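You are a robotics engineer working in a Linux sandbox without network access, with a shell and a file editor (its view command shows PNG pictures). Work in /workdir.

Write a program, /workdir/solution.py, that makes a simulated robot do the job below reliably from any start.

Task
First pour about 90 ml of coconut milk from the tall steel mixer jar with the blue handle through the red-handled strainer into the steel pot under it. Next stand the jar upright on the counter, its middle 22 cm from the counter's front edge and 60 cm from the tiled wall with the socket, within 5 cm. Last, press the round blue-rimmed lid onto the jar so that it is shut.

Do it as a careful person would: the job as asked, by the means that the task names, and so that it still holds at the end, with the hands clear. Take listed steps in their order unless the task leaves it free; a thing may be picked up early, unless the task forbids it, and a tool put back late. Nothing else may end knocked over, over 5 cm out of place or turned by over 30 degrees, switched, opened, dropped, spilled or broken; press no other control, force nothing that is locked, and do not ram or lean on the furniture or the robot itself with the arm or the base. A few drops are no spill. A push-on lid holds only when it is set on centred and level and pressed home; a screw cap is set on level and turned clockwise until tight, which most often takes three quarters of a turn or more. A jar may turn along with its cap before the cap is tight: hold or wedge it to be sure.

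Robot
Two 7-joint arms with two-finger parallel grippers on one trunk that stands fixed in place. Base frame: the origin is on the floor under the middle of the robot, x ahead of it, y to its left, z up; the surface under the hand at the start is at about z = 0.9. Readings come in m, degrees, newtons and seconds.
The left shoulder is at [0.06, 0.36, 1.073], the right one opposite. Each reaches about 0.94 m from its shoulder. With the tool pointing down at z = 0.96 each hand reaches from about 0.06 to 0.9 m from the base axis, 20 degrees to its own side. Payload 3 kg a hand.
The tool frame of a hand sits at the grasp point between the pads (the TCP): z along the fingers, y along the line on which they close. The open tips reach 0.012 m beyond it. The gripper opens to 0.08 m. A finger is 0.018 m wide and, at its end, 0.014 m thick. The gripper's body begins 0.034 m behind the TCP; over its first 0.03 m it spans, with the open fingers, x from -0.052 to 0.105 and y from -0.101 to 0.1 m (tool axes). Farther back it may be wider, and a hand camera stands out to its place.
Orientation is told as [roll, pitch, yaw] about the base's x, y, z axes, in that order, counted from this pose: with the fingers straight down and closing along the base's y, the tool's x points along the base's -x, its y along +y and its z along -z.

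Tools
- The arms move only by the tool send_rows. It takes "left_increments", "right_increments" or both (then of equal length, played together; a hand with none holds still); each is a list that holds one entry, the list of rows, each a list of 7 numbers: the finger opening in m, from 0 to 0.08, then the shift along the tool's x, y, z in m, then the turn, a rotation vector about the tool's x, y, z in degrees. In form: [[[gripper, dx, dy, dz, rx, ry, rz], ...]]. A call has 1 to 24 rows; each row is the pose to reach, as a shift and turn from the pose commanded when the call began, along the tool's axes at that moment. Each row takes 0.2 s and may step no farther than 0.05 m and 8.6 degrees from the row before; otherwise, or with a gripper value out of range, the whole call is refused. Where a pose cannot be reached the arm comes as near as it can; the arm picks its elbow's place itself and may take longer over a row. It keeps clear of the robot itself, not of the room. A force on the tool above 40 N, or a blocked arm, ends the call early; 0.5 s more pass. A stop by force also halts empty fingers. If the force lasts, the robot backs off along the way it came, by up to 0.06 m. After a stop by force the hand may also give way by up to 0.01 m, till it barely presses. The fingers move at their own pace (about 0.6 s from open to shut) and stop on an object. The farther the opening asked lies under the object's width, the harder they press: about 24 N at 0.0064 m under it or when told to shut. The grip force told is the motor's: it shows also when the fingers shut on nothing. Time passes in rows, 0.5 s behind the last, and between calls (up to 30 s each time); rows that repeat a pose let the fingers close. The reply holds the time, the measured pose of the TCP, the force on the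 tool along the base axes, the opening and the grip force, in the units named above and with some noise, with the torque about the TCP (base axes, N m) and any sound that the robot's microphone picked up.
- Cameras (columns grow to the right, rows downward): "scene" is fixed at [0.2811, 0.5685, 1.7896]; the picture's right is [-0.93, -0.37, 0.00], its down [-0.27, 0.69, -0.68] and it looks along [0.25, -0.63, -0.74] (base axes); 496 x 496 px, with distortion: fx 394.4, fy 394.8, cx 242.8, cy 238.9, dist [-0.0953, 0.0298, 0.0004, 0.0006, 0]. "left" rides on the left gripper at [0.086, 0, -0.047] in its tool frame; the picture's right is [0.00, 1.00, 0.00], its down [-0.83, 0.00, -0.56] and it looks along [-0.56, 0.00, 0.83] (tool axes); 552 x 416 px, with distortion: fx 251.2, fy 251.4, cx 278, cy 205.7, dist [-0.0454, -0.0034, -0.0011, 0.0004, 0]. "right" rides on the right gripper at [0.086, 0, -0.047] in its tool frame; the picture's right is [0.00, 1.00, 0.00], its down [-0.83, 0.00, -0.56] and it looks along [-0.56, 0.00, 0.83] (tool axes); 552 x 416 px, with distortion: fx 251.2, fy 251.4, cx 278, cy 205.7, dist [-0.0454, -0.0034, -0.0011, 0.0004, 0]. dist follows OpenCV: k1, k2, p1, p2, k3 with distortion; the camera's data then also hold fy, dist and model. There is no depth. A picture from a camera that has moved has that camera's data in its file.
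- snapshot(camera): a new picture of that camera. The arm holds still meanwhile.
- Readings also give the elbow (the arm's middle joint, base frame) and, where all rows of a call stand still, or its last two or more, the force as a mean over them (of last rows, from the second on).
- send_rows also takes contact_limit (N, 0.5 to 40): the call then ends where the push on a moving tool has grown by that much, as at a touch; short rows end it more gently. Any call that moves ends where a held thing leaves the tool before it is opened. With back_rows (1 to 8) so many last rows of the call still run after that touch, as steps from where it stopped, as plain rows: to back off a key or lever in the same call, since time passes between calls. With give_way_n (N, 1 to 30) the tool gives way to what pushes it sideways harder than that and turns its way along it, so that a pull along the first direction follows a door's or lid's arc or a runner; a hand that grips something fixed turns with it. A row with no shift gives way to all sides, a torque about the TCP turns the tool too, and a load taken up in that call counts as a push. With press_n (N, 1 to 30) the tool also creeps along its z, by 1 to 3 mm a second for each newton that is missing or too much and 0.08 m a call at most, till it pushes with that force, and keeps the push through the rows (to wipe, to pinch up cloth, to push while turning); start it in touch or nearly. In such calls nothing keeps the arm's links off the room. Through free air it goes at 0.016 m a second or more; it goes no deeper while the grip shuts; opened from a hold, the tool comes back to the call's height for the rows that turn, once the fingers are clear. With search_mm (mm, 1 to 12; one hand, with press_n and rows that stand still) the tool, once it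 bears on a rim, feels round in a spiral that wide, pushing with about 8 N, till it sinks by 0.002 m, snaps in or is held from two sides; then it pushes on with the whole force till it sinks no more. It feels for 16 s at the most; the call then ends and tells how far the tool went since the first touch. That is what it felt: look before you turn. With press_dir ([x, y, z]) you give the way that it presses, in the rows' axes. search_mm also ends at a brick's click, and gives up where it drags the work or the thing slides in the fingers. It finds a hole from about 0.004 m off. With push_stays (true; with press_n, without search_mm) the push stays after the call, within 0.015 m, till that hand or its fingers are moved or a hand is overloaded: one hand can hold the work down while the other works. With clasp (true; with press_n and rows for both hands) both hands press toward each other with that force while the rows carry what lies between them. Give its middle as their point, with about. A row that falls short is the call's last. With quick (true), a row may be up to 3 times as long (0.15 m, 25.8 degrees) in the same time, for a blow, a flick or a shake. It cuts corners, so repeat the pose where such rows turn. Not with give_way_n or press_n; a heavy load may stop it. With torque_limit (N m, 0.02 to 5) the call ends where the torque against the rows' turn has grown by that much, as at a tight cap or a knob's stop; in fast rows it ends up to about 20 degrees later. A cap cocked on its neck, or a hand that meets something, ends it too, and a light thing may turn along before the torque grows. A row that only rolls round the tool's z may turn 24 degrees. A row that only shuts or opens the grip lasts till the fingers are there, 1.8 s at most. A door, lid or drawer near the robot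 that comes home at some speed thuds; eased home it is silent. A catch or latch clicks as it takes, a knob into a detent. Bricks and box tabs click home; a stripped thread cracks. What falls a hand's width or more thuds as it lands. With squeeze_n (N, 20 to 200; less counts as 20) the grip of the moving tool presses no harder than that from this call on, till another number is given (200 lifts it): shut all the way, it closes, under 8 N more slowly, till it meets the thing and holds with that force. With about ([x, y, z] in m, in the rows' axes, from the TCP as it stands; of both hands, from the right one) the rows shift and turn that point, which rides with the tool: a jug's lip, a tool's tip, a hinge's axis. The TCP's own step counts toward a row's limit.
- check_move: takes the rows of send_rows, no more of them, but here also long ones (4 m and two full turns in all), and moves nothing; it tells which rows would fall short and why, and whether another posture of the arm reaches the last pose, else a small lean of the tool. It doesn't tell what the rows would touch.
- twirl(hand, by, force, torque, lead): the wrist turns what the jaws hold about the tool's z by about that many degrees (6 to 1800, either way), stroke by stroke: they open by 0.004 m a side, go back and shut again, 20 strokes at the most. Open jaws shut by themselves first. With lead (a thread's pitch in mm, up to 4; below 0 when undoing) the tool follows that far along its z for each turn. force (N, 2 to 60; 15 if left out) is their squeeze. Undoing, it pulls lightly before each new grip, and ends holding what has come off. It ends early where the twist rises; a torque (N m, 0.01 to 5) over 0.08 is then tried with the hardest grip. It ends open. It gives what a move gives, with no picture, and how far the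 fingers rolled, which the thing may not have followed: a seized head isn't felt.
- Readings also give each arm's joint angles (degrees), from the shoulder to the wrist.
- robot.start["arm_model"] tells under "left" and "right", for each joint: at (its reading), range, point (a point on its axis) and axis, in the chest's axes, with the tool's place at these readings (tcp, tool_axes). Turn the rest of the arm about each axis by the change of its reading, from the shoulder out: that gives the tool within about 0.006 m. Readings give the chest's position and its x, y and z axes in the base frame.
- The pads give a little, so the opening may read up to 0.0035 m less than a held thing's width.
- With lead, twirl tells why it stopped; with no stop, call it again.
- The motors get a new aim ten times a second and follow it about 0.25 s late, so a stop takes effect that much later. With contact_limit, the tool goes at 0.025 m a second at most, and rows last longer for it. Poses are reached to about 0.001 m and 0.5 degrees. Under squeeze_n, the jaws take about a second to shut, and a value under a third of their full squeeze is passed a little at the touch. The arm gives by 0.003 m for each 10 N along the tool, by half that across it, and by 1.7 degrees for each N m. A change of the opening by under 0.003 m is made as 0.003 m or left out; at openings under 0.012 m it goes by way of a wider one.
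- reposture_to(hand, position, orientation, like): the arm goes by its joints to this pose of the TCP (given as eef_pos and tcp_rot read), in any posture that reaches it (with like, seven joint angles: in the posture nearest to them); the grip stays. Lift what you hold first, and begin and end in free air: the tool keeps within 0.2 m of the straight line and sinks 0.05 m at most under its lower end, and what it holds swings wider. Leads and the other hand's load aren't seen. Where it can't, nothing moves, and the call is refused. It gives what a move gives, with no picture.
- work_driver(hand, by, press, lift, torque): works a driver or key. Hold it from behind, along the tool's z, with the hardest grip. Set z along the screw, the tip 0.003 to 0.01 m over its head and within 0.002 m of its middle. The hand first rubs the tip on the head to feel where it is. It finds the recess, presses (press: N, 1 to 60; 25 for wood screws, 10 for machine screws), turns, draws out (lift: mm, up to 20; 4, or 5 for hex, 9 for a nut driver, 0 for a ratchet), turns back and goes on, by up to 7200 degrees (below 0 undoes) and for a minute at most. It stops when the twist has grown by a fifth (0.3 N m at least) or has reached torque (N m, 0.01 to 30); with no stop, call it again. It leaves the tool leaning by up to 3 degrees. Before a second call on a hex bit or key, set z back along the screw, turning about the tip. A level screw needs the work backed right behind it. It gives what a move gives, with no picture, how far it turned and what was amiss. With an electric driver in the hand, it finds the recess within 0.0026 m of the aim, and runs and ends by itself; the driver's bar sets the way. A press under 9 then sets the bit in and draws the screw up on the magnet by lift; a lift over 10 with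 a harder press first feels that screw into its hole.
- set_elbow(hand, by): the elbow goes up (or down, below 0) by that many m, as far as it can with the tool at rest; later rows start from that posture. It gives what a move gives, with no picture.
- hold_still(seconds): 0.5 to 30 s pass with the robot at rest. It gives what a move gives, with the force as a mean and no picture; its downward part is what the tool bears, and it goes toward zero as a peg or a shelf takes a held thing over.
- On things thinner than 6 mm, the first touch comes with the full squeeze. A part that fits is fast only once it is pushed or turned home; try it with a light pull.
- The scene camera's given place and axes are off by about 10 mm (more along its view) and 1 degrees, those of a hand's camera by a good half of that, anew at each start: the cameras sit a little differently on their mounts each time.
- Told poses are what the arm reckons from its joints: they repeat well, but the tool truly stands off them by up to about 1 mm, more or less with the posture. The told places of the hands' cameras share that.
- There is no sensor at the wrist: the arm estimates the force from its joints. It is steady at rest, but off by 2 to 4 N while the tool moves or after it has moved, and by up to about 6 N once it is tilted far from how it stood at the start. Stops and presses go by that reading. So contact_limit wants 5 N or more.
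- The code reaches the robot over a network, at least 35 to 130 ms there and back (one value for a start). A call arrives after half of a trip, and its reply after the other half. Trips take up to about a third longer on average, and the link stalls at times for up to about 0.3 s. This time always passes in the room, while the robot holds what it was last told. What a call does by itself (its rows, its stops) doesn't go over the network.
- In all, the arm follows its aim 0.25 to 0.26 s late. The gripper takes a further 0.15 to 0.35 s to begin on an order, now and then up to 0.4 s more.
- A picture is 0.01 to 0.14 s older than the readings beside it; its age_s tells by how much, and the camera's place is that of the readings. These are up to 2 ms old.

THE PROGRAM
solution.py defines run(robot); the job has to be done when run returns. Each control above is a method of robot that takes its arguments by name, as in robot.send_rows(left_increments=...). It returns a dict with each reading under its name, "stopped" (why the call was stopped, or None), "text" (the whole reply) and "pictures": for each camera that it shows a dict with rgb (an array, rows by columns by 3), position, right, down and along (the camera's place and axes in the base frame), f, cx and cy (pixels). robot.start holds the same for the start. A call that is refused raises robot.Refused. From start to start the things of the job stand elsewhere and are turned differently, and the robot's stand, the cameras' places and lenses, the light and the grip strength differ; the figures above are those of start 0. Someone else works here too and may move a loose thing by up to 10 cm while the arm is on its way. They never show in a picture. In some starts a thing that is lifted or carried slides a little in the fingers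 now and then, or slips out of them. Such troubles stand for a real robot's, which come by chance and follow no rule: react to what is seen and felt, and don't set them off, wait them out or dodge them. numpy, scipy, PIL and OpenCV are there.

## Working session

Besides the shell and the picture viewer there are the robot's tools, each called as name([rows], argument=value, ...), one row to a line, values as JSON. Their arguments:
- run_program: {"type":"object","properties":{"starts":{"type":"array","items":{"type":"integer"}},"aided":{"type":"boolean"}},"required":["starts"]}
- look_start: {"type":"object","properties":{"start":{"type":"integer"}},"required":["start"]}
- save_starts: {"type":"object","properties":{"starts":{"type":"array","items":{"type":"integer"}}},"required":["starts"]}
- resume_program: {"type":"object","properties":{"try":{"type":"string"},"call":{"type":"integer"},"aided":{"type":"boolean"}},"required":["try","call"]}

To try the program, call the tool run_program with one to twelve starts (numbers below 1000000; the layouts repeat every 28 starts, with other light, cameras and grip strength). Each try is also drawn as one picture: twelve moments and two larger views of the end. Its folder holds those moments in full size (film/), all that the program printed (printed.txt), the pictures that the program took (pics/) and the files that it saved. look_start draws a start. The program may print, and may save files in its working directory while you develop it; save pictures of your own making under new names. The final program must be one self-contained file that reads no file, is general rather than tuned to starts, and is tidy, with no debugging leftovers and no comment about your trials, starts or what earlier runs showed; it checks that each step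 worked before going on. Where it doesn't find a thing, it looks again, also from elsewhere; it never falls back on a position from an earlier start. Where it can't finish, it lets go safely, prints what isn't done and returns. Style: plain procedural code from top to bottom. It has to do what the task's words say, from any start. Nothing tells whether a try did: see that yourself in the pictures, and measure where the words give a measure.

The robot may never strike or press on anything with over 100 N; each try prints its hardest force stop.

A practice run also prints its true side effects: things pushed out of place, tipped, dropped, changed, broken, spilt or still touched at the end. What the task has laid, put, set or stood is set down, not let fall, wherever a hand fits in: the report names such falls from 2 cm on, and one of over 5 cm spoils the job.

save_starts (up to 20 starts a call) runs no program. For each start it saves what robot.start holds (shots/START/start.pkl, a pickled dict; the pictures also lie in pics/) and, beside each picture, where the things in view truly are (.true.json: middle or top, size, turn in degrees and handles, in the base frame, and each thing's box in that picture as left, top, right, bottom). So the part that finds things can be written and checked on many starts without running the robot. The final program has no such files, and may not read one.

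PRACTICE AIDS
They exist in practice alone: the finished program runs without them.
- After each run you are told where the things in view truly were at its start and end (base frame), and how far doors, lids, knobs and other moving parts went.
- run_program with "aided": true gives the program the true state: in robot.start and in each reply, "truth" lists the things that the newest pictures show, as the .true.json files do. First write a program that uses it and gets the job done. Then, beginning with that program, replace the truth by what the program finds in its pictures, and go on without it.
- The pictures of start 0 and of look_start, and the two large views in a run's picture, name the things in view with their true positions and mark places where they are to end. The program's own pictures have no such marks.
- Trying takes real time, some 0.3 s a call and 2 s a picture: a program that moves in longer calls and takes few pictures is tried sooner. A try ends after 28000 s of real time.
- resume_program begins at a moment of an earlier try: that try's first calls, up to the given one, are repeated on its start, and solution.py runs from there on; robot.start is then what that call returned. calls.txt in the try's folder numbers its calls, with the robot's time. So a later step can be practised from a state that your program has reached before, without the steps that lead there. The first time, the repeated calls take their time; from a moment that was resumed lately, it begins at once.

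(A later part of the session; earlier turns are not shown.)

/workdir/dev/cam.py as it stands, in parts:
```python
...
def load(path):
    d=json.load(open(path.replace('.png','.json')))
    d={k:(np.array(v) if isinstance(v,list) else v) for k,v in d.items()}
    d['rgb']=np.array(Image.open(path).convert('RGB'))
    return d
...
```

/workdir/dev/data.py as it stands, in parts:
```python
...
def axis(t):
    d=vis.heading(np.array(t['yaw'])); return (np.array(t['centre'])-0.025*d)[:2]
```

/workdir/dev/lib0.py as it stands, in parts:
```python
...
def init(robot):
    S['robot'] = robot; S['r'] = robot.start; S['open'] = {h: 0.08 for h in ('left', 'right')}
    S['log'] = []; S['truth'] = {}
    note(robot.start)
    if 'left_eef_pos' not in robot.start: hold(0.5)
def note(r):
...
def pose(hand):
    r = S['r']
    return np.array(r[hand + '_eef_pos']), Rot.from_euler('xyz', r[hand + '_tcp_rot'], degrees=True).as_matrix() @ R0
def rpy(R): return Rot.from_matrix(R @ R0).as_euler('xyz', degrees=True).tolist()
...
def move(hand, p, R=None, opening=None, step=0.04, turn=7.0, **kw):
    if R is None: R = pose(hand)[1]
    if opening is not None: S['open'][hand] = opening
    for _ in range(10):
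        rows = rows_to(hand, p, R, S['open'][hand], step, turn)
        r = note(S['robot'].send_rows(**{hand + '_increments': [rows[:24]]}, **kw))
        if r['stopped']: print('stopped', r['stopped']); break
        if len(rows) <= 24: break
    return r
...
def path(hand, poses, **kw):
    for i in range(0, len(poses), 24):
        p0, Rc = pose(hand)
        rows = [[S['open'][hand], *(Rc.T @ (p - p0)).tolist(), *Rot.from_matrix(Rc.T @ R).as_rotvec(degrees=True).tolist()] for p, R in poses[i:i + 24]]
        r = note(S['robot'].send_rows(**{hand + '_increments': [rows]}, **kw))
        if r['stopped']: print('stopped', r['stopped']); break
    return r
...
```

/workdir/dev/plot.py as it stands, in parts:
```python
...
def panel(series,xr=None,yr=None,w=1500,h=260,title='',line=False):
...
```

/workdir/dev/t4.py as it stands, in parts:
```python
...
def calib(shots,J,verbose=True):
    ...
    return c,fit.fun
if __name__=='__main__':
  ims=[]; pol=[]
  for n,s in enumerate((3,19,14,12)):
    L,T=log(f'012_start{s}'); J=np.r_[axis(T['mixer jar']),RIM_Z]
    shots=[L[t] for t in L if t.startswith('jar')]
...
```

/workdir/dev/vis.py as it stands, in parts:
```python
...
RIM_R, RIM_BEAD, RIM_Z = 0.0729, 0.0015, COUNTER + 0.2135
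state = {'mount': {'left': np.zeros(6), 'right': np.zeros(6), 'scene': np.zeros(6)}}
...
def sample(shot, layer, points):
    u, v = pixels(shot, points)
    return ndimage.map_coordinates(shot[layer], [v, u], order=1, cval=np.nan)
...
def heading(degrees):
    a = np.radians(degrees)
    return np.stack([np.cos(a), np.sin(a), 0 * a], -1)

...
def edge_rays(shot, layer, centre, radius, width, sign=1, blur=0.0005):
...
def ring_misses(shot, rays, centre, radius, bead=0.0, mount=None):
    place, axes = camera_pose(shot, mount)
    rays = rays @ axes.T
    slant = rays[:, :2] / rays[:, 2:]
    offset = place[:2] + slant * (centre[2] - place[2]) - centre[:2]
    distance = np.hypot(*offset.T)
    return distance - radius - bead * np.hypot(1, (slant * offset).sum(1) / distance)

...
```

View /workdir/dev/z0.png

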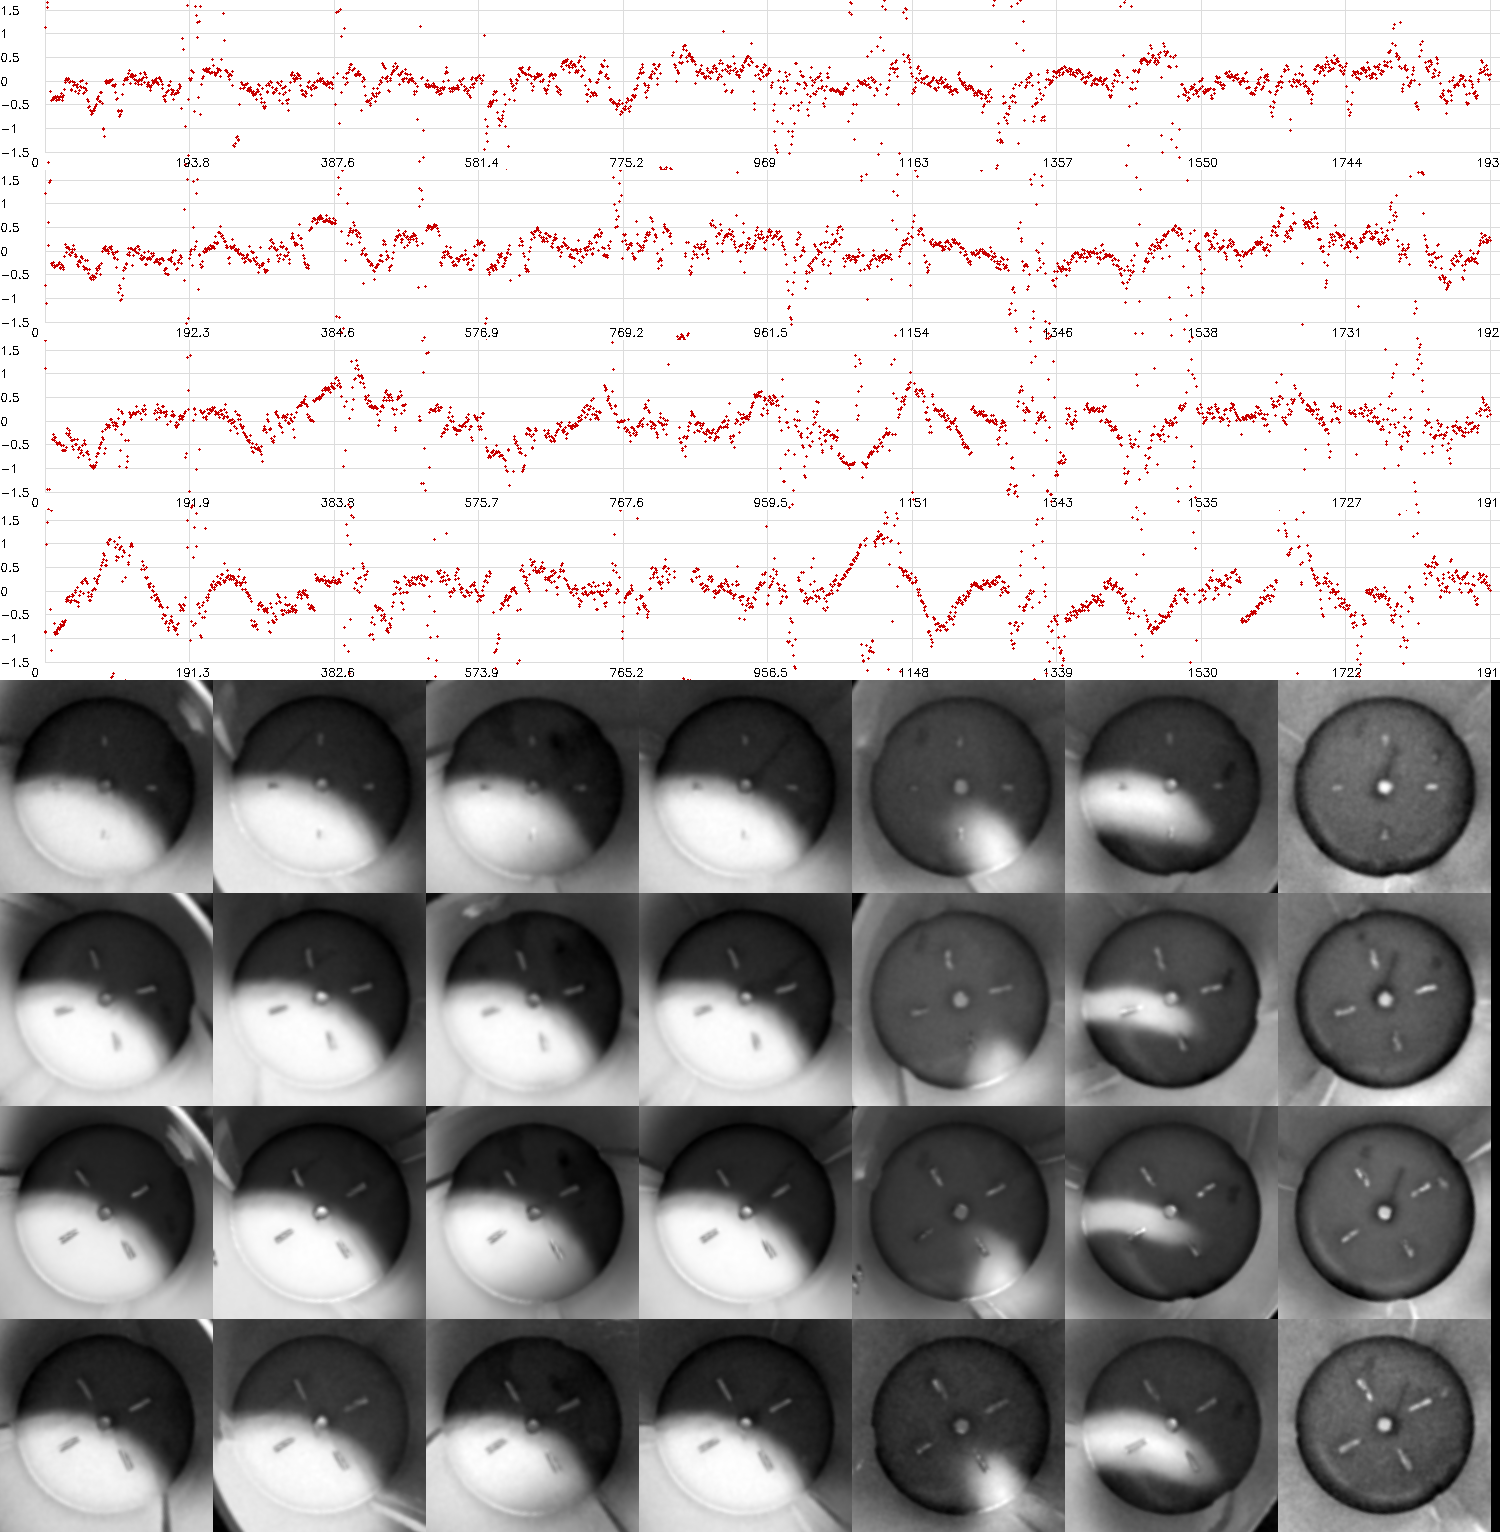

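```bash
cd /workdir/dev; cat > t5.py <<'E'
from t4 import *
ims=[]
for n,s in enumerate((3,19,14,12)):
    L,T=log(f'012_start{s}'); J=np.r_[axis(T['mixer jar']),RIM_Z]
    shots=[L[t] for t in L if t.startswith('jar')]
    c,res=calib(shots,J)
    views=[(sh,edge_rays(sh,'grey',c,RIM_R+RIM_BEAD,0.0025)) for sh in shots]
    def warp(ry,w):
        xy=ry[:,:2]/ry[:,2:]; r2=(xy**2).sum(1,keepdims=True)
        return np.c_[xy*(1+w[0]+w[3]*r2)*[1,1+w[4]]+w[1:3],np.ones(len(xy))]
    for name,mask in dict(f=[1,0,0,0,0],c=[0,1,1,0,0],fc=[1,1,1,0,0],fck=[1,1,1,1,0],all=[1,1,1,1,1]).items():
        def f(v): return np.concatenate([ring_misses(sh,warp(ry,v[8:]*mask),np.r_[v[6:8],RIM_Z],RIM_R,RIM_BEAD,v[:6]) for sh,ry in views])
        fit=least_squares(f,np.r_[state['mount']['left'],c[:2],np.zeros(5)],loss='cauchy',f_scale=0.0003,x_scale=0.001); v=fit.x
        print('     ',name.ljust(4),1000*v[:3],np.degrees(v[3:6]),'J',1000*(v[6:8]-J[:2]),'lens%',100*v[8:]*mask,'res %.3f'%(1000*np.median(abs(fit.fun))))
    ims.append(panel([1000*fit.fun],yr=(-1.5,1.5),h=170))
out(ims)
E
python3 t5.py
```

```text
  BA [ 2.04 -1.01 -3.25] [-0.14 -0.07  0.18] J [-0.45  0.8 ] res 0.20693167173037752
      f    [ 2.04 -1.06 -3.73] [-0.16 -0.07  0.18] J [-0.46  0.8 ] lens% [-0.37  0.    0.    0.    0.  ] res 0.196
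      c    [ 1.76 -1.   -3.25] [-0.14 -0.12  0.2 ] J [-0.42  0.79] lens% [-0.    0.29 -0.02  0.    0.  ] res 0.195
      fc   [ 1.8  -1.04 -3.69] [-0.18 -0.12  0.2 ] J [-0.43  0.79] lens% [-0.34  0.27 -0.06  0.    0.  ] res 0.186
      fck  [ 1.81 -1.   -4.07] [-0.15 -0.12  0.2 ] J [-0.42  0.79] lens% [-0.49  0.27 -0.02 -0.19  0.  ] res 0.181
      all  [ 1.8  -0.95 -4.  ] [-0.14 -0.12  0.2 ] J [-0.42  0.79] lens% [-0.5   0.27 -0.02 -0.15  0.09] res 0.181
  BA [ 5.37 -2.34 -3.62] [-0.35  0.36 -0.57] J [ 0.   -0.09] res 0.23680648194883686
      f    [ 5.38 -2.5  -4.33] [-0.41  0.35 -0.57] J [ 0.   -0.11] lens% [-0.55  0.    0.    0.    0.  ] res 0.220
      c    [ 5.2  -2.33 -3.52] [-0.12  0.33 -0.56] J [ 0.03 -0.11] lens% [0.   0.16 0.48 0.   0.  ] res 0.221
      fc   [ 5.26 -2.43 -4.09] [-0.19  0.33 -0.56] J [ 0.03 -0.13] lens% [-0.42  0.12  0.42  0.    0.  ] res 0.210
      fck  [ 5.26 -2.48 -3.86] [-0.22  0.34 -0.56] J [ 0.02 -0.12] lens% [-0.33  0.09  0.39  0.12  0.  ] res 0.208
      all  [ 5.26 -2.46 -3.84] [-0.21  0.34 -0.56] J [ 0.02 -0.12] lens% [-0.34  0.09  0.38  0.13  0.03] res 0.207
  BA [ 3.29 -4.62 -1.26] [-0.64 -0.14 -0.05] J [0.48 0.74] res 0.2820915461696957
      f    [ 3.27 -4.59 -1.01] [-0.62 -0.13 -0.05] J [0.48 0.74] lens% [0.19 0.   0.   0.   0.  ] res 0.278
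      c    [ 3.03 -4.51 -1.36] [-0.29 -0.33 -0.  ] J [0.52 0.69] lens% [-0.    0.57  0.67  0.    0.  ] res 0.258
      fc   [ 3.04 -4.5  -1.31] [-0.28 -0.33 -0.  ] J [0.52 0.69] lens% [0.04 0.57 0.67 0.   0.  ] res 0.259
      fck  [ 3.04 -4.5  -0.91] [-0.31 -0.33 -0.  ] J [0.51 0.71] lens% [0.2  0.56 0.61 0.2  0.  ] res 0.253
      all  [ 3.04 -4.55 -0.95] [-0.33 -0.34  0.01] J [0.51 0.71] lens% [ 0.24  0.57  0.6   0.16 -0.11] res 0.245
  BA [-4.5   4.47 -7.79] [ 0.56 -0.37  0.11] J [ 0.23 -0.21] res 0.3033382455023052
      f    [-4.5   4.44 -8.08] [ 0.55 -0.37  0.12] J [ 0.23 -0.21] lens% [-0.2  0.   0.   0.   0. ] res 0.303
      c    [-4.34  4.4  -7.66] [ 0.62 -0.18  0.18] J [ 0.2 -0.2] lens% [ 0.   -0.48  0.16  0.    0.  ] res 0.282
      fc   [-4.35  4.4  -7.68] [ 0.62 -0.18  0.18] J [ 0.2 -0.2] lens% [-0.02 -0.47  0.16  0.    0.  ] res 0.281
      fck  [-4.34  4.38 -7.87] [ 0.63 -0.16  0.19] J [ 0.19 -0.19] lens% [-0.09 -0.53  0.19 -0.14  0.  ] res 0.280
      all  [-4.39  4.42 -7.88] [ 0.65 -0.15  0.2 ] J [ 0.22 -0.18] lens% [-0.2  -0.51  0.19 -0.16  0.22] res 0.274
```

```bash
cd /workdir/dev; cat > lev.py <<'E'
from t4 import *
def rim_refine(sh,c):
    rays=edge_rays(sh,'grey',c,RIM_R+RIM_BEAD,0.0025)
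    fit=least_squares(lambda v: ring_misses(sh,rays,c+v,RIM_R,RIM_BEAD),np.zeros(3),loss='cauchy',f_scale=0.0002,x_scale=0.001)
    return fit.x
def level(shots,c,z0=0.955,r0=0.058,verbose=True,sign=-1,blur=0.0006):
    offs=[rim_refine(sh,c) for sh in shots]
    v=np.array([z0,r0,0,0])
    for width in (0.005,0.003,0.002):
        views=[(sh,edge_rays(sh,'grey',np.r_[c[:2],v[0]]+o,v[1],width,sign,blur),o) for sh,o in zip(shots,offs)]
        def f(v): return np.concatenate([ring_misses(sh,ry,np.r_[c[:2],v[0]]+o+sh['axes']@[v[2],v[3],0],v[1]) for sh,ry,o in views])
        fit=least_squares(f,v,loss='cauchy',f_scale=0.0003,x_scale=0.001); v=fit.x
    if verbose: print('     level',1000*(v[0]-0.9),'r',1000*v[1],1000*v[2:],'res %.2f'%(1000*np.median(abs(fit.fun))))
    return v,fit.fun
if __name__=='__main__':
  ims=[]
  for n,s in enumerate((3,19,14,12)):
    L,T=log(f'012_start{s}'); J=np.r_[axis(T['mixer jar']),RIM_Z]
    shots=[L[t] for t in L if t.startswith('jar')]
    c,res=calib(shots,J)
    for idx in ((0,1),(6,7),(0,1,2,3),(6,7,8,9),(0,1,2,3,6,7,8,9)):
        v,res=level([shots[i] for i in idx],c)
    ims.append(panel([1000*res],yr=(-1.5,1.5),h=170))
    row=[]
    for sh in [shots[i] for i in (0,1,9)]:
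        P=np.r_[c[:2],v[0]]+rim_refine(sh,c)+np.arange(0.05,0.066,0.0001)[:,None,None]*heading(np.arange(0,360,0.72))[None]
        o=np.nan_to_num(sample(sh,'grey',P)); o=np.log(o+5); o=o-o.mean(0); o=(128+o*500).clip(0,255)
        row.append(np.dstack([o]*3).astype(np.uint8))
    ims.append(np.hstack(row))
  out(ims)
E
python3 lev.py
```

```text
  BA [ 2.04 -1.01 -3.25] [-0.14 -0.07  0.18] J [-0.45  0.8 ] res 0.20693167173037752
     level 60.33935471057772 r 57.85092785768273 [ 0.65 -1.  ] res 0.28
     level 60.381928012718575 r 58.77347453478667 [-0.4   0.04] res 0.18
     level 60.730118364906495 r 57.81760618722865 [ 0.75 -0.89] res 0.33
     level 60.16413570005741 r 58.75755351007546 [-0.4  -0.06] res 0.18
     level 60.45844842602899 r 58.75167877015975 [-0.28 -0.1 ] res 0.22
  BA [ 5.37 -2.34 -3.62] [-0.35  0.36 -0.57] J [ 0.   -0.09] res 0.23680648194883686
     level 58.32792481069149 r 57.67852045712938 [ 0.82 -1.02] res 0.27
     level 57.90574610957244 r 58.70072550948562 [-0.31  0.16] res 0.17
     level 58.3269790592158 r 58.74731058125697 [-0.   -0.29] res 0.21
     level 58.024676721270986 r 58.656394213267454 [-0.31  0.04] res 0.14
     level 58.05094602370276 r 58.75355451087599 [-0.21 -0.06] res 0.22
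  BA [ 3.29 -4.62 -1.26] [-0.64 -0.14 -0.05] J [0.48 0.74] res 0.2820915461696957
     level 57.77512015327102 r 57.85122440628613 [ 0.76 -1.  ] res 0.26
     level 58.11596917338069 r 58.805252709638644 [-0.18  0.22] res 0.12
     level 58.55169225171009 r 57.76424294701895 [ 0.82 -0.97] res 0.31
     level 57.831729925096994 r 58.82324573118827 [-0.12  0.16] res 0.14
     level 57.859562327924664 r 58.867434648134484 [-0.05  0.15] res 0.16
  BA [-4.5   4.47 -7.79] [ 0.56 -0.37  0.11] J [ 0.23 -0.21] res 0.3033382455023052
     level 56.89149826829443 r 59.05601305477717 [-0.23 -0.36] res 0.22
     level 57.04141000060537 r 58.75053932998182 [-0.36 -0.02] res 0.14
     level 57.30559015403303 r 58.91790460060127 [-0.16 -0.37] res 0.19
     level 56.98452156073053 r 58.71213632517219 [-0.23 -0.12] res 0.15
     level 57.12857089189794 r 58.799916693063494 [-0.19 -0.25] res 0.23
```

View /workdir/dev/z0.png

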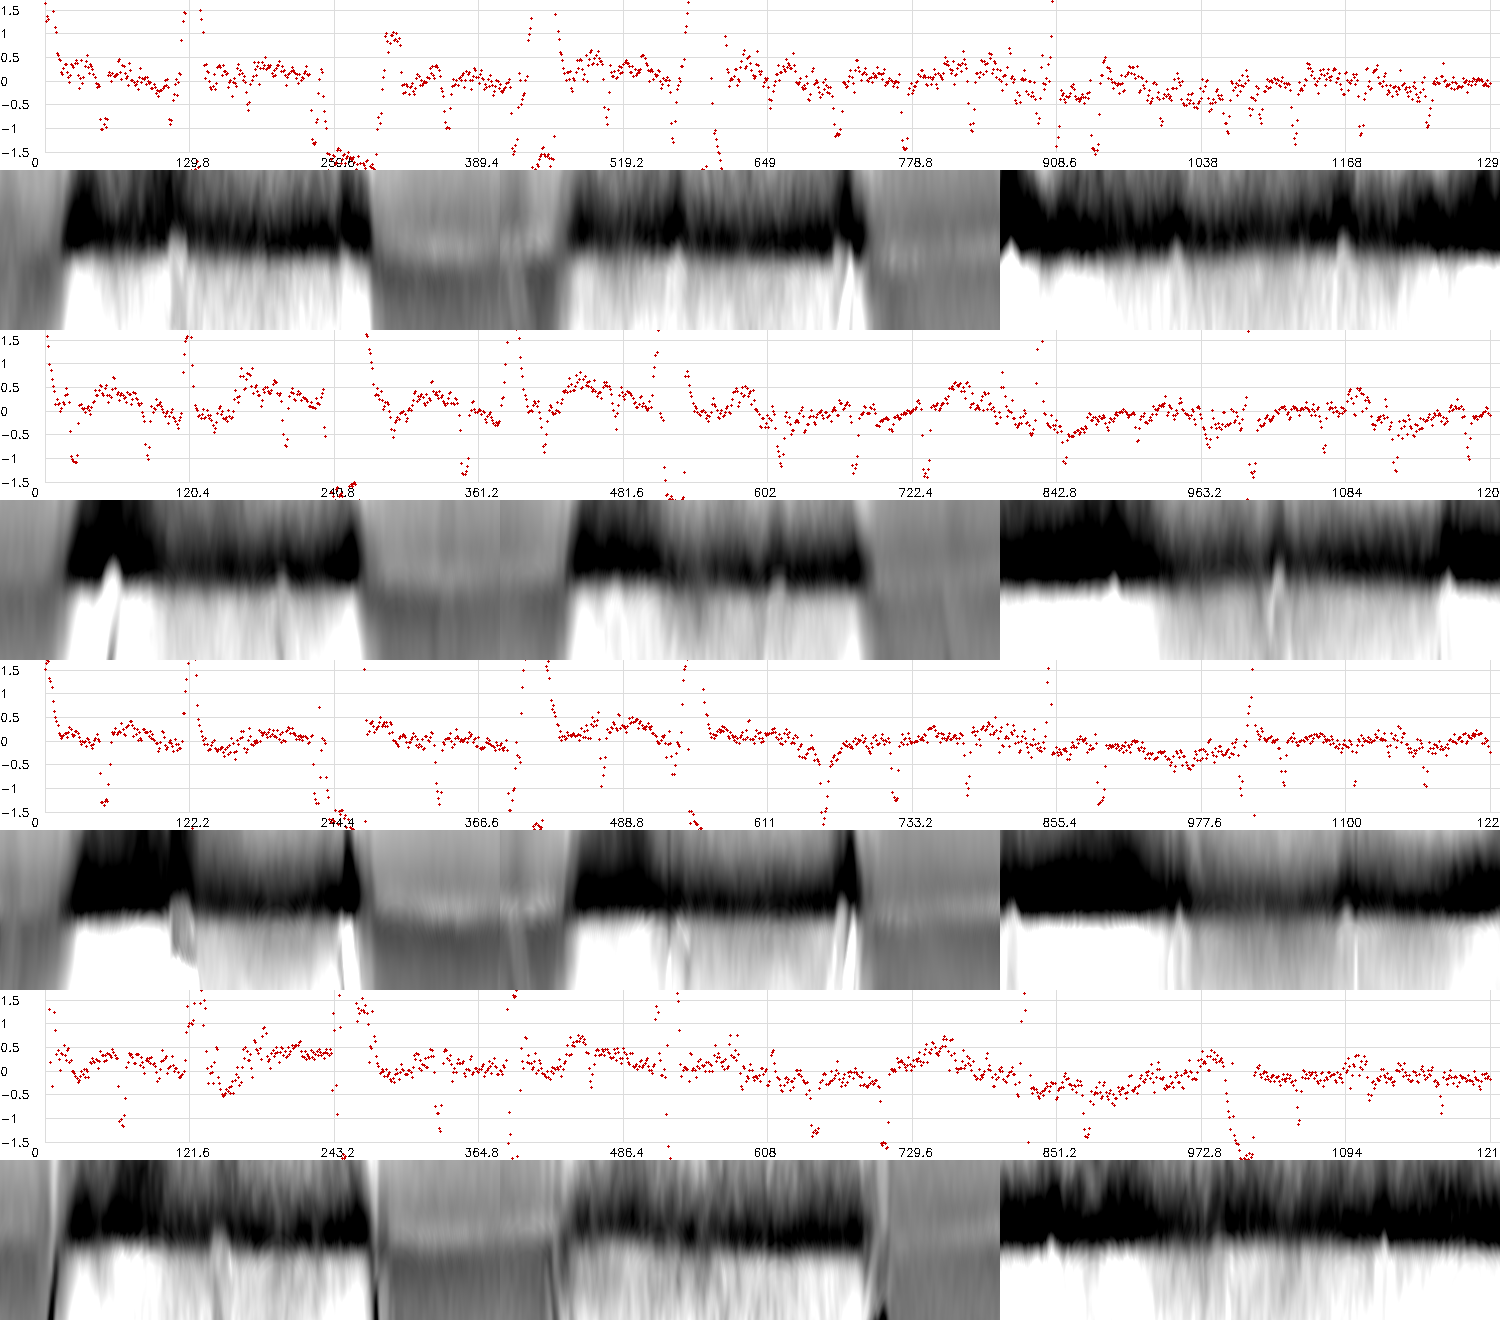

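```bash
cd /workdir/dev; cat > t6.py <<'E'
from lev import *
L,T=log('013_start6'); J=np.r_[axis(T['mixer jar']),RIM_Z]
shots=[L[t] for t in L if t.startswith('jar')]
L0,_=log('011_start6')
c,res=calib(shots+[L0['level1']],J)
for sign,r0 in ((1,0.055),(-1,0.058)):
    for idx in ((0,1),(0,1,2,3)): level([shots[i] for i in idx],c,0.942,r0,sign=sign,blur=0.0003)
row=[]
for z in (0.938,0.942,0.946):
  r=[]
  for sh in shots:
    g=np.arange(-0.075,0.075,0.0004); P=np.stack([*np.meshgrid(c[0]+g,c[1]+g,indexing='ij'),np.full((len(g),len(g)),z)],-1)+rim_refine(sh,c)
    o=np.nan_to_num(sample(sh,'grey',P)); o=(o-o.min())/(o.max()-o.min())*255
    r.append(np.dstack([o]*3).astype(np.uint8))
  row.append(np.hstack(r))
out(row[1:2]+[np.hstack([np.dstack([row[k][:,:375,0],row[k][:,375:750,0],row[k][:,375:750,0]]) for k in range(3)]+[np.zeros((375,375,3),np.uint8)])])
E
python3 t6.py
```

```text
  BA [-4.91 -0.42  7.37] [-0.63  0.36 -0.95] J [0.08 0.29] res 0.18644847004273615
     level 47.86620686888743 r 54.47155973662656 [-0.28 -0.17] res 0.29
     level 48.768658850067204 r 54.34959201616043 [-0.32 -0.26] res 0.32
     level 51.056488288355965 r 58.229828170431745 [-0.83  0.32] res 0.49
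     level 51.69663915599487 r 58.22157631438508 [-0.64  0.02] res 0.48
```

View /workdir/dev/z0.png

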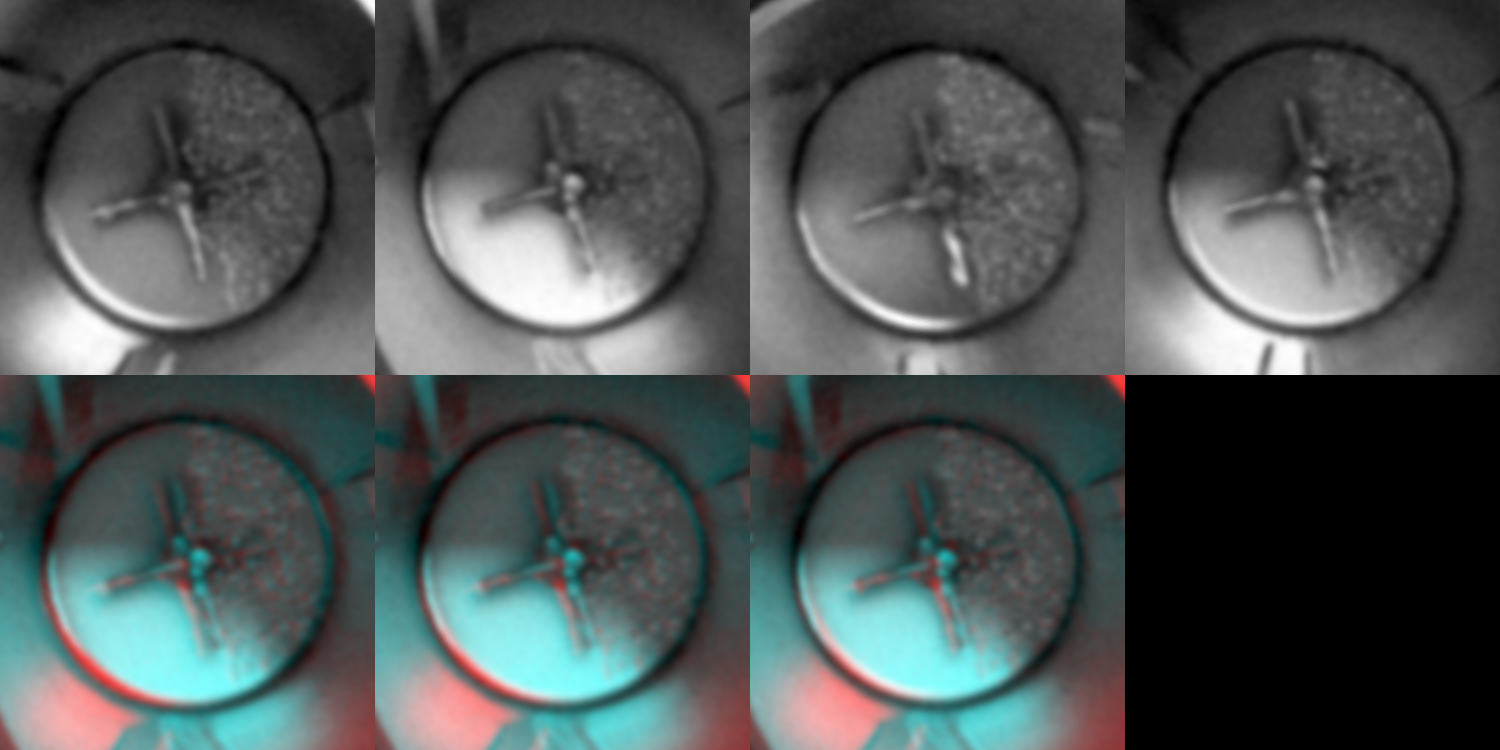

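```bash
cd /workdir/dev; cat > core.py <<'E'
"""Strain coconut milk from the mixer jar into the pot, stand the jar on the counter and shut it.

The right hand only measures the wall and then keeps out of the way. The left hand does the work.
Lengths are in m, angles in degrees, volumes in ml. A tool attitude is (yaw, pitch, roll).
"""
import cv2
import numpy as np
from scipy import ndimage
from scipy.optimize import least_squares
from scipy.spatial.transform import Rotation

# The job.
POUR_ML = 90.0
FROM_EDGE, FROM_WALL = 0.22, 0.60

# The robot.
UP = np.array([0.0, 0.0, 1.0])
TCP = np.zeros(3)
HAND_CAMERA = np.array([0.086, 0.0, -0.047])
LEFT_SHOULDER = np.array([0.06, 0.36, 1.073])
FINGERS_DOWN = np.diag([-1.0, 1.0, -1.0])
OPEN, SHUT = 0.08, 0.0

# The things. Heights count from the counter.
COUNTER = 0.9
RIM_RADIUS, RIM_BEAD, RIM_HEIGHT = 0.0729, 0.0015, 0.2135
JAR_FLOOR, FLOOR_RADIUS, JAR_TAPER = 0.047, 0.058, 0.075
HANDLE_HEIGHT = 0.198
GRIP_RADIUS, GRIP_HEIGHT = 0.096, 0.183
LIP = np.array([0.0, -0.169, -0.024])
POT_RADIUS, POT_HEIGHT = 0.1, 0.1
LID_RADIUS, LID_INNER_RADIUS, LID_RING_HEIGHT = 0.078, 0.061, 0.014

state = {}


class Trouble(Exception):
    """A step did not work."""


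# ---------------------------------------------------------------- moving

def heading(degrees):
    angle = np.radians(degrees)
    return np.stack([np.cos(angle), np.sin(angle), np.zeros_like(angle)], -1)


def at_height(place, height):
    return np.array([place[0], place[1], COUNTER + height])


def gap(a, b):
    return np.hypot(a[0] - b[0], a[1] - b[1])


def tool_axes(attitude):
    return Rotation.from_euler('ZYX', attitude, degrees=True).as_matrix() @ FINGERS_DOWN


def tool_pose(hand):
    """The TCP and the attitude, with the yaw in the range that the wrist can turn through."""
    roll, pitch, yaw = state['reading'][hand + '_tcp_rot']
    if hand == 'left' and yaw > 90:
        yaw -= 360
    return np.array(state['reading'][hand + '_eef_pos']), np.array([yaw, pitch, roll])


def send(robot, hand, rows, **options):
    state['reading'] = robot.send_rows(**{hand + '_increments': [rows]}, **options)
    return state['reading']


def rest(robot, seconds=0.5):
    state['reading'] = robot.hold_still(seconds=seconds)
    return state['reading']


def set_fingers(robot, opening):
    state['opening']['left'] = opening
    return send(robot, 'left', [[opening, 0, 0, 0, 0, 0, 0]] * 5)['left_opening']


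def glide(robot, hand, target, attitude, point=TCP, step=0.04, turn=7.0, **options):
    """Bring a point that rides with the tool straight to target. Tells why the way was cut short, if it was."""
    position, first = tool_pose(hand)
    start = position + tool_axes(first) @ point
    swing = np.linalg.norm(attitude - first)
    way = np.linalg.norm(target - start) + np.radians(swing) * np.linalg.norm(point)
    count = int(np.ceil(max(way / step, swing / turn, 1)))
    for shares in np.array_split(np.arange(1, count + 1) / count, int(np.ceil(count / 24))):
        position, now = tool_pose(hand)
        back = tool_axes(now).T
        rows = []
        for share in shares:
            axes = tool_axes(first + share * (attitude - first))
            shift = back @ (start + share * (target - start) - axes @ point - position)
            rotation = Rotation.from_matrix(back @ axes).as_rotvec(degrees=True)
            rows.append([state['opening'][hand], *shift.tolist(), *rotation.tolist()])
        reply = send(robot, hand, rows, **options)
        if reply['stopped']:
            return reply['stopped']
    position, now = tool_pose(hand)
    if np.linalg.norm(position + tool_axes(now) @ point - target) > 0.015 or np.abs(now - attitude).max() > 5:
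        return 'the pose is out of reach'
    return None


def move(robot, hand, target, attitude, **options):
    problem = glide(robot, hand, np.array(target, float), np.array(attitude, float), **options)
    if problem:
        raise Trouble(problem)


# ---------------------------------------------------------------- pictures

def make_shot(camera, picture, fingers_open):
    """A picture as layers of brightness, blueness and redness, without the open fingers."""
    rgb = cv2.GaussianBlur(np.asarray(picture['rgb'], np.float32), (0, 0), 0.7) + 8
    rgb /= np.median(rgb / rgb.mean(2, keepdims=True), axis=(0, 1))
    if fingers_open:
        rows, columns = np.indices(rgb.shape[:2])
        rgb[(rows > picture['cy'] + 65) & (np.abs(columns - picture['cx']) > 70)] = np.nan
    red, green, blue = np.moveaxis(rgb, 2, 0)
    total = red + green + blue
    return {'camera': camera, 'lens': picture, 'place': np.array(picture['position'], float),
            'axes': np.array([picture['right'], picture['down'], picture['along']], float).T,
            'light': np.log(total), 'blue': (2 * blue - red - green) / total, 'red': 2 * (red - green) / total}


def snap(robot, hand):
    return make_shot(hand, robot.snapshot(camera=hand)['pictures'][hand], state['opening'][hand] == OPEN)


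def look(robot, hand, eye, attitude):
    move(robot, hand, eye, attitude, point=HAND_CAMERA)
    rest(robot)
    return snap(robot, hand)


def camera_pose(shot, mount=None):
    """The camera's place and axes, corrected by how it sits on its mount (shift and rotation vector)."""
    mount = state['mount'][shot['camera']] if mount is None else mount
    return shot['place'] + shot['axes'] @ mount[:3], shot['axes'] @ Rotation.from_rotvec(mount[3:]).as_matrix()


def sample(shot, layer, points):
    """The layer's values where the points of the room show in the picture; NaN where they don't."""
    place, axes = camera_pose(shot)
    x, y, depth = np.moveaxis((points - place) @ axes, -1, 0)
    x, y = x / np.maximum(depth, 1e-3), y / np.maximum(depth, 1e-3)
    lens = shot['lens']
    k1, k2, p1, p2, k3 = lens['dist']
    r2 = x * x + y * y
    bend = 1 + r2 * (k1 + r2 * (k2 + r2 * k3))
    column = lens['cx'] + lens['f'] * (x * bend + 2 * p1 * x * y + p2 * (r2 + 2 * x * x))
    row = lens['cy'] + lens['fy'] * (y * bend + 2 * p2 * x * y + p1 * (r2 + 2 * y * y))
    return ndimage.map_coordinates(shot[layer], [row, np.where(r2 < 2.6, column, -9)], order=1, cval=np.nan)


def ring_candidates(shot, layer, height, edges, least):
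    """Centres of level rings at that height, best first. An edge is (radius, 1 if the layer falls outwards, else -1)."""
    step = 0.002
    grid = np.stack(np.meshgrid(np.arange(0.1, 1.2, step), np.arange(-0.6, 0.8, step), [COUNTER + height],
                                indexing='ij'), -1)[:, :, 0]
    slope = np.nan_to_num(np.gradient(ndimage.gaussian_filter(sample(shot, layer, grid), 1.0)))
    slope /= np.hypot(*slope) + 0.03
    offset = np.mgrid[-56:57, -56:57] * step
    distance = np.hypot(*offset) + 1e-9
    weight = 0
    for radius, sign in edges:
        band = np.exp(-0.5 * ((distance - radius) / 0.0025) ** 2)
        weight = weight - sign * band / band.sum() / len(edges)
    score = sum(cv2.filter2D(along, -1, weight * part / distance, borderType=cv2.BORDER_CONSTANT)
                for along, part in zip(slope, offset))
    peaks = np.nonzero((score == ndimage.maximum_filter(score, 21)) & (score > least))
    return grid[peaks][np.argsort(-score[peaks])]


def edge_rays(shot, layer, centre, radius, width, sign=1):
    """Camera rays to the steepest edge found within width of a level ring."""
    outwards = heading(np.arange(0.0, 360.0, 2.0))
    radii, step = np.linspace(radius - width, radius + width, 61, retstep=True)
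    values = sample(shot, layer, centre + radii[:, None] * outwards[:, None])
    fall = -sign * ndimage.gaussian_filter1d(np.exp(values), 0.0005 / step, axis=1, order=1, mode='nearest')
    fall[np.isnan(fall).any(1)] = 0
    best = np.clip(fall.argmax(1), 1, len(radii) - 2)
    before, peak, after = (fall[np.arange(len(fall)), best + k] for k in (-1, 0, 1))
    found = radii[best] + step * 0.5 * (before - after) / np.minimum(before - 2 * peak + after, -1e-9)
    clear = (peak > before) & (peak > after) & (peak > 0.25 * np.median(peak))
    place, axes = camera_pose(shot)
    return ((centre + found[:, None] * outwards - place) @ axes)[clear]


def ring_misses(shot, rays, centre, radius, bead=0.0, mount=None):
    """By how much each ray misses the outline of a level ring that is rolled to a bead."""
    place, axes = camera_pose(shot, mount)
    rays = rays @ axes.T
    slant = rays[:, :2] / rays[:, 2:]
    offset = place[:2] + slant * (centre[2] - place[2]) - centre[:2]
    distance = np.hypot(*offset.T)
    return distance - radius - bead * np.hypot(1, (slant * offset).sum(1) / distance)


def robust_fit(misses, guess, noise):
    return least_squares(misses, guess, loss='cauchy', f_scale=noise, x_scale=0.001)


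def fit_ring(shot, layer, centre, radius, bead=0.0):
    """The centre of a ring of known size from one picture, its edge rays, and how many of them fit."""
    for width in (0.012, 0.006, 0.003):
        rays = edge_rays(shot, layer, centre, radius + bead, width)
        if len(rays) < 30:
            return centre, rays, 0
        fit = robust_fit(lambda guess: ring_misses(shot, rays, guess, radius, bead), centre, width / 8)
        centre = fit.x
    return centre, rays, np.sum(np.abs(fit.fun) < 0.001)


def handle_bearing(shots, layer, centre, inner, outer):
    """The direction in which a coloured level handle stands out from centre, and how clearly it shows."""
    angles = np.arange(0.0, 360.0, 0.5)
    points = centre + np.linspace(inner, outer, 8)[:, None, None] * heading(angles)
    colour = np.nan_to_num(np.fmin.reduce([sample(shot, layer, points) for shot in shots])).mean(0)
    broad = ndimage.uniform_filter1d(colour, 10, mode='wrap')
    best = ndimage.uniform_filter1d(colour, 36, mode='wrap').argmax()
    near = np.arange(best - 40, best + 41)
    weight = np.clip(2 * colour[near % len(angles)] / (broad.max() + 1e-9) - 0.5, 1e-9, 1)
    return np.average(near, weights=weight) * 0.5, broad.max()


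# ---------------------------------------------------------------- finding things

def spot_jar(shot):
    return [centre for centre in ring_candidates(shot, 'light', RIM_HEIGHT, [(RIM_RADIUS + RIM_BEAD, 1)], 0.4)
            if handle_bearing([shot], 'blue', at_height(centre, HANDLE_HEIGHT), 0.09, 0.115)[1] > 0.3]


def spot_pot(shot):
    return [centre for centre in ring_candidates(shot, 'light', POT_HEIGHT, [(POT_RADIUS, 1)], 0.4)
            if handle_bearing([shot], 'red', centre + 0.01 * UP, 0.14, 0.18)[1] > 0.5]


def spot_lid(shot, base=0.0):
    return list(ring_candidates(shot, 'blue', base + LID_RING_HEIGHT, [(LID_RADIUS, 1), (LID_INNER_RADIUS, -1)], 0.35))


def straight_edge(shot, origin, outwards, reach, half_length):
    """A straight border of the dark counter, sought outwards from origin: a point on it, its normal, its contrast."""
    offsets = np.arange(0.0, reach, 0.002)
    best = (origin, heading(outwards), 0.0)
    for angle in outwards + np.arange(-8.0, 8.1, 0.5):
        line = origin + np.linspace(-half_length, half_length, 60)[:, None] * heading(angle + 90)
        light = sample(shot, 'light', line + offsets[:, None, None] * heading(angle))
        rise = np.clip(np.nan_to_num(light[6:] - light[:-6]), -0.9, 0.9) + 0.5 * np.clip(np.nan_to_num(light[4:-2] - light[2:-4]), -0.9, 0.9)
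        contrast = rise.mean(1)
        if contrast.max() > best[2]:
            best = (origin + offsets[contrast.argmax() + 3] * heading(angle), heading(angle), contrast.max())
    return best
E
cat > data.py <<'E'
import pickle, numpy as np, core, json, glob
from PIL import Image
core.state.update(mount={'left': np.zeros(6), 'right': np.zeros(6), 'scene': np.zeros(6)})
def log(run):
    out={}; tr={}
    for t,r in pickle.load(open(f'/workdir/runs/{run}/log.pkl','rb')):
        c,p=list(r['pictures'].items())[0]
        s=core.make_shot(c,p,c!='scene'); s['truth']={x['name']:x for x in r.get('truth',[])}; s['r']=r
        for k,v in s['truth'].items(): tr.setdefault(k,v)
        while t in out: t+="'"
        out[t]=s
    return out,tr
def shot(path,open_=True):
    d=json.load(open(path.replace('.png','.json'))); d['rgb']=np.array(Image.open(path).convert('RGB'))
    return core.make_shot(path.split('_')[-1][:-4],d,open_)
def axis(t):
    d=core.heading(np.array(t['yaw'])); return (np.array(t['centre'])-0.025*d)[:2]
E
cat > t7.py <<'E'
from core import *; from data import *
import time
np.set_printoptions(precision=3,suppress=True,linewidth=200)
for run in ['012_start%d'%s for s in (3,19,14,12)]+['010_start%d'%s for s in (3,6,8,19,20)]:
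    L,T=log(run)
    print(run,'jar',axis(T['mixer jar']),T['mixer jar']['yaw'],'pot',T['steel pot']['centre'],'lid',T['mixer jar lid']['centre'])
    for t in ('pot0','pot1','pot','over','lid0','jar20_4'):
        if t not in L: continue
        s=L[t]; t0=time.time()
        print('  ',t.ljust(7),'jar',[(c[:2],np.round(handle_bearing([s],'blue',at_height(c,HANDLE_HEIGHT),0.09,0.115),2)) for c in spot_jar(s)],'pot',[(c[:2],np.round(handle_bearing([s],'red',c+0.01*UP,0.14,0.18),2)) for c in spot_pot(s)],'lid',[c[:2] for c in spot_lid(s)])
    for t in ('wall','wall0','wall1'):
        if t in L: print('  ',t,straight_edge(L[t],np.array([0.45,-0.45,0.9]),-90,0.5,0.15))
    print('   edge',straight_edge(L['over'],np.array([0.45,0.5,0.9]),180,0.4,0.08))
print(time.time()-t0)
E
python3 t7.py | sed 's/array//g'
```

```text
012_start3 jar [ 0.501 -0.011] 165.0 pot [0.863, 0.161, 0.95] lid [0.41, 0.2, 0.925]
   pot0    jar [(([ 0.502, -0.01 ]), ([163.48,   0.52]))] pot [(([0.86, 0.16]), ([218.53,   0.62]))] lid []
   pot1    jar [] pot [(([0.862, 0.16 ]), ([219.1 ,   0.71]))] lid []
   over    jar [(([ 0.5 , -0.01]), ([162.93,   0.48]))] pot [(([ 0.564, -0.05 ]), ([30.73,  0.65])), (([0.858, 0.158]), ([218.28,   0.65]))] lid [([0.408, 0.196])]
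   lid0    jar [] pot [] lid [([0.41 , 0.198])]
   jar20_4 jar [(([ 0.502, -0.012]), ([166.38,   0.36]))] pot [] lid [([0.412, 0.194])]
   wall0 (([ 0.448, -0.678,  0.9  ]), ([-0.009, -1.   ,  0.   ]), np.float32(1.2378862))
   wall1 (([ 0.448, -0.684,  0.9  ]), ([-0.009, -1.   ,  0.   ]), np.float32(1.1445318))
   edge (([0.26 , 0.493, 0.9  ]), ([-0.999, -0.035,  0.   ]), np.float32(0.99646246))
012_start19 jar [ 0.404 -0.1  ] 0.0 pot [0.813, 0.061, 0.95] lid [0.36, 0.1, 0.925]
   pot0    jar [] pot [(([0.806, 0.054]), ([217.77,   0.7 ]))] lid []
   pot1    jar [] pot [(([0.81 , 0.054]), ([218.52,   0.71]))] lid []
   over    jar [(([ 0.4  , -0.106]), ([4.97, 0.5 ]))] pot [(([0.808, 0.048]), ([217.05,   0.65]))] lid [([0.36 , 0.092])]
   lid0    jar [] pot [] lid [([0.36 , 0.092])]
   jar20_4 jar [(([ 0.406, -0.106]), ([359.25,   0.49]))] pot [] lid [([0.364, 0.092])]
   wall0 (([ 0.434, -0.812,  0.9  ]), ([-0.044, -0.999,  0.   ]), np.float32(1.0805026))
   wall1 (([ 0.441, -0.81 ,  0.9  ]), ([-0.026, -1.   ,  0.   ]), np.float32(1.1945859))
   edge (([0.218, 0.498, 0.9  ]), ([-1.   , -0.009,  0.   ]), np.float32(0.91617984))
012_start14 jar [ 0.384 -0.004] -73.0 pot [0.813, 0.161, 0.95] lid [0.36, 0.2, 0.925]
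   pot0    jar [] pot [(([0.81, 0.16]), ([218.82,   0.65]))] lid []
   pot1    jar [] pot [(([0.812, 0.16 ]), ([219.06,   0.73]))] lid []
   over    jar [(([ 0.384, -0.004]), ([286.65,   0.52]))] pot [(([0.808, 0.156]), ([218.36,   0.6 ]))] lid [([0.358, 0.198])]
   lid0    jar [] pot [] lid [([0.36, 0.2 ])]
   jar20_4 jar [(([ 0.386, -0.004]), ([286.47,   0.51]))] pot [] lid [([0.36 , 0.198])]
   wall0 (([ 0.45, -0.71,  0.9 ]), ([ 0., -1.,  0.]), np.float32(1.0842605))
   wall1 (([ 0.45 , -0.708,  0.9  ]), ([ 0., -1.,  0.]), np.float32(1.1153888))
   edge (([0.212, 0.498, 0.9  ]), ([-1.   , -0.009,  0.   ]), np.float32(1.0369545))
012_start12 jar [0.441 0.009] -166.0 pot [0.813, 0.161, 0.95] lid [0.36, 0.2, 0.925]
   pot0    jar [] pot [(([0.812, 0.166]), ([218.78,   0.66]))] lid []
   pot1    jar [] pot [(([0.812, 0.168]), ([219.06,   0.72]))] lid []
   over    jar [(([0.44 , 0.018]), ([192.1 ,   0.46]))] pot [(([0.808, 0.168]), ([218.8 ,   0.54]))] lid [([0.362, 0.204])]
   lid0    jar [] pot [] lid [([0.36 , 0.206])]
   jar20_4 jar [(([0.436, 0.014]), ([196.01,   0.44]))] pot [] lid [([0.358, 0.202])]
   wall0 (([ 0.452, -0.714,  0.9  ]), ([ 0.009, -1.   ,  0.   ]), np.float32(1.1186279))
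   wall1 (([ 0.452, -0.712,  0.9  ]), ([ 0.009, -1.   ,  0.   ]), np.float32(1.1183991))
   edge (([0.214, 0.494, 0.9  ]), ([-1.   , -0.026,  0.   ]), np.float32(1.0917627))
010_start3 jar [ 0.501 -0.011] 165.0 pot [0.863, 0.161, 0.95] lid [0.41, 0.2, 0.925]
   pot     jar [(([ 0.502, -0.012]), ([164.07,   0.39]))] pot [] lid [([0.41 , 0.196])]
   over    jar [(([ 0.5 , -0.01]), ([165.16,   0.45]))] pot [] lid [([0.408, 0.196])]
   wall (([ 0.444, -0.686,  0.9  ]), ([-0.026, -1.   ,  0.   ]), np.float32(0.7517403))
   edge (([0.26 , 0.493, 0.9  ]), ([-0.999, -0.035,  0.   ]), np.float32(0.9884952))
010_start6 jar [0.411 0.034] -90.0 pot [0.813, 0.211, 0.95] lid [0.36, 0.25, 0.925]
   pot     jar [] pot [(([0.81, 0.21]), ([218.57,   0.55]))] lid []
   over    jar [(([0.404, 0.036]), ([270.11,   0.49]))] pot [] lid [([0.356, 0.252])]
   wall (([ 0.453, -0.64 ,  0.9  ]), ([ 0.017, -1.   ,  0.   ]), np.float32(0.78152144))
   edge (([0.21 , 0.498, 0.9  ]), ([-1.   , -0.009,  0.   ]), np.float32(0.9921853))
010_start8 jar [0.389 0.067] -17.0 pot [0.813, 0.211, 0.95] lid [0.36, 0.25, 0.925]
   pot     jar [] pot [(([0.82 , 0.214]), ([219.  ,   0.57]))] lid []
   over    jar [(([0.392, 0.072]), ([343.22,   0.52]))] pot [] lid [([0.366, 0.256])]
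   wall (([ 0.452, -0.64 ,  0.9  ]), ([ 0.009, -1.   ,  0.   ]), np.float32(0.7397645))
   edge (([0.22 , 0.498, 0.9  ]), ([-1.   , -0.009,  0.   ]), np.float32(1.0726688))
010_start19 jar [ 0.404 -0.1  ] 0.0 pot [0.813, 0.061, 0.95] lid [0.36, 0.1, 0.925]
   pot     jar [] pot [(([0.81 , 0.052]), ([217.9 ,   0.62]))] lid [([0.366, 0.094])]
   over    jar [(([ 0.4  , -0.106]), ([8.64, 0.33]))] pot [] lid [([0.36 , 0.092])]
   wall (([ 0.441, -0.81 ,  0.9  ]), ([-0.026, -1.   ,  0.   ]), np.float32(0.7828471))
   edge (([0.218, 0.5  , 0.9  ]), ([-1.,  0.,  0.]), np.float32(1.002649))
010_start20 jar [0.43  0.024] 30.0 pot [0.863, 0.211, 0.95] lid [0.41, 0.25, 0.925]
   pot     jar [] pot [(([0.874, 0.208]), ([217.68,   0.64]))] lid [([0.414, 0.25 ])]
   over    jar [(([0.432, 0.024]), ([30.51,  0.5 ]))] pot [] lid [([0.414, 0.252])]
   wall (([ 0.452, -0.642,  0.9  ]), ([ 0.009, -1.   ,  0.   ]), np.float32(0.7275929))
   edge (([0.264, 0.497, 0.9  ]), ([-1.   , -0.017,  0.   ]), np.float32(1.0769653))
0.331479549407959
```

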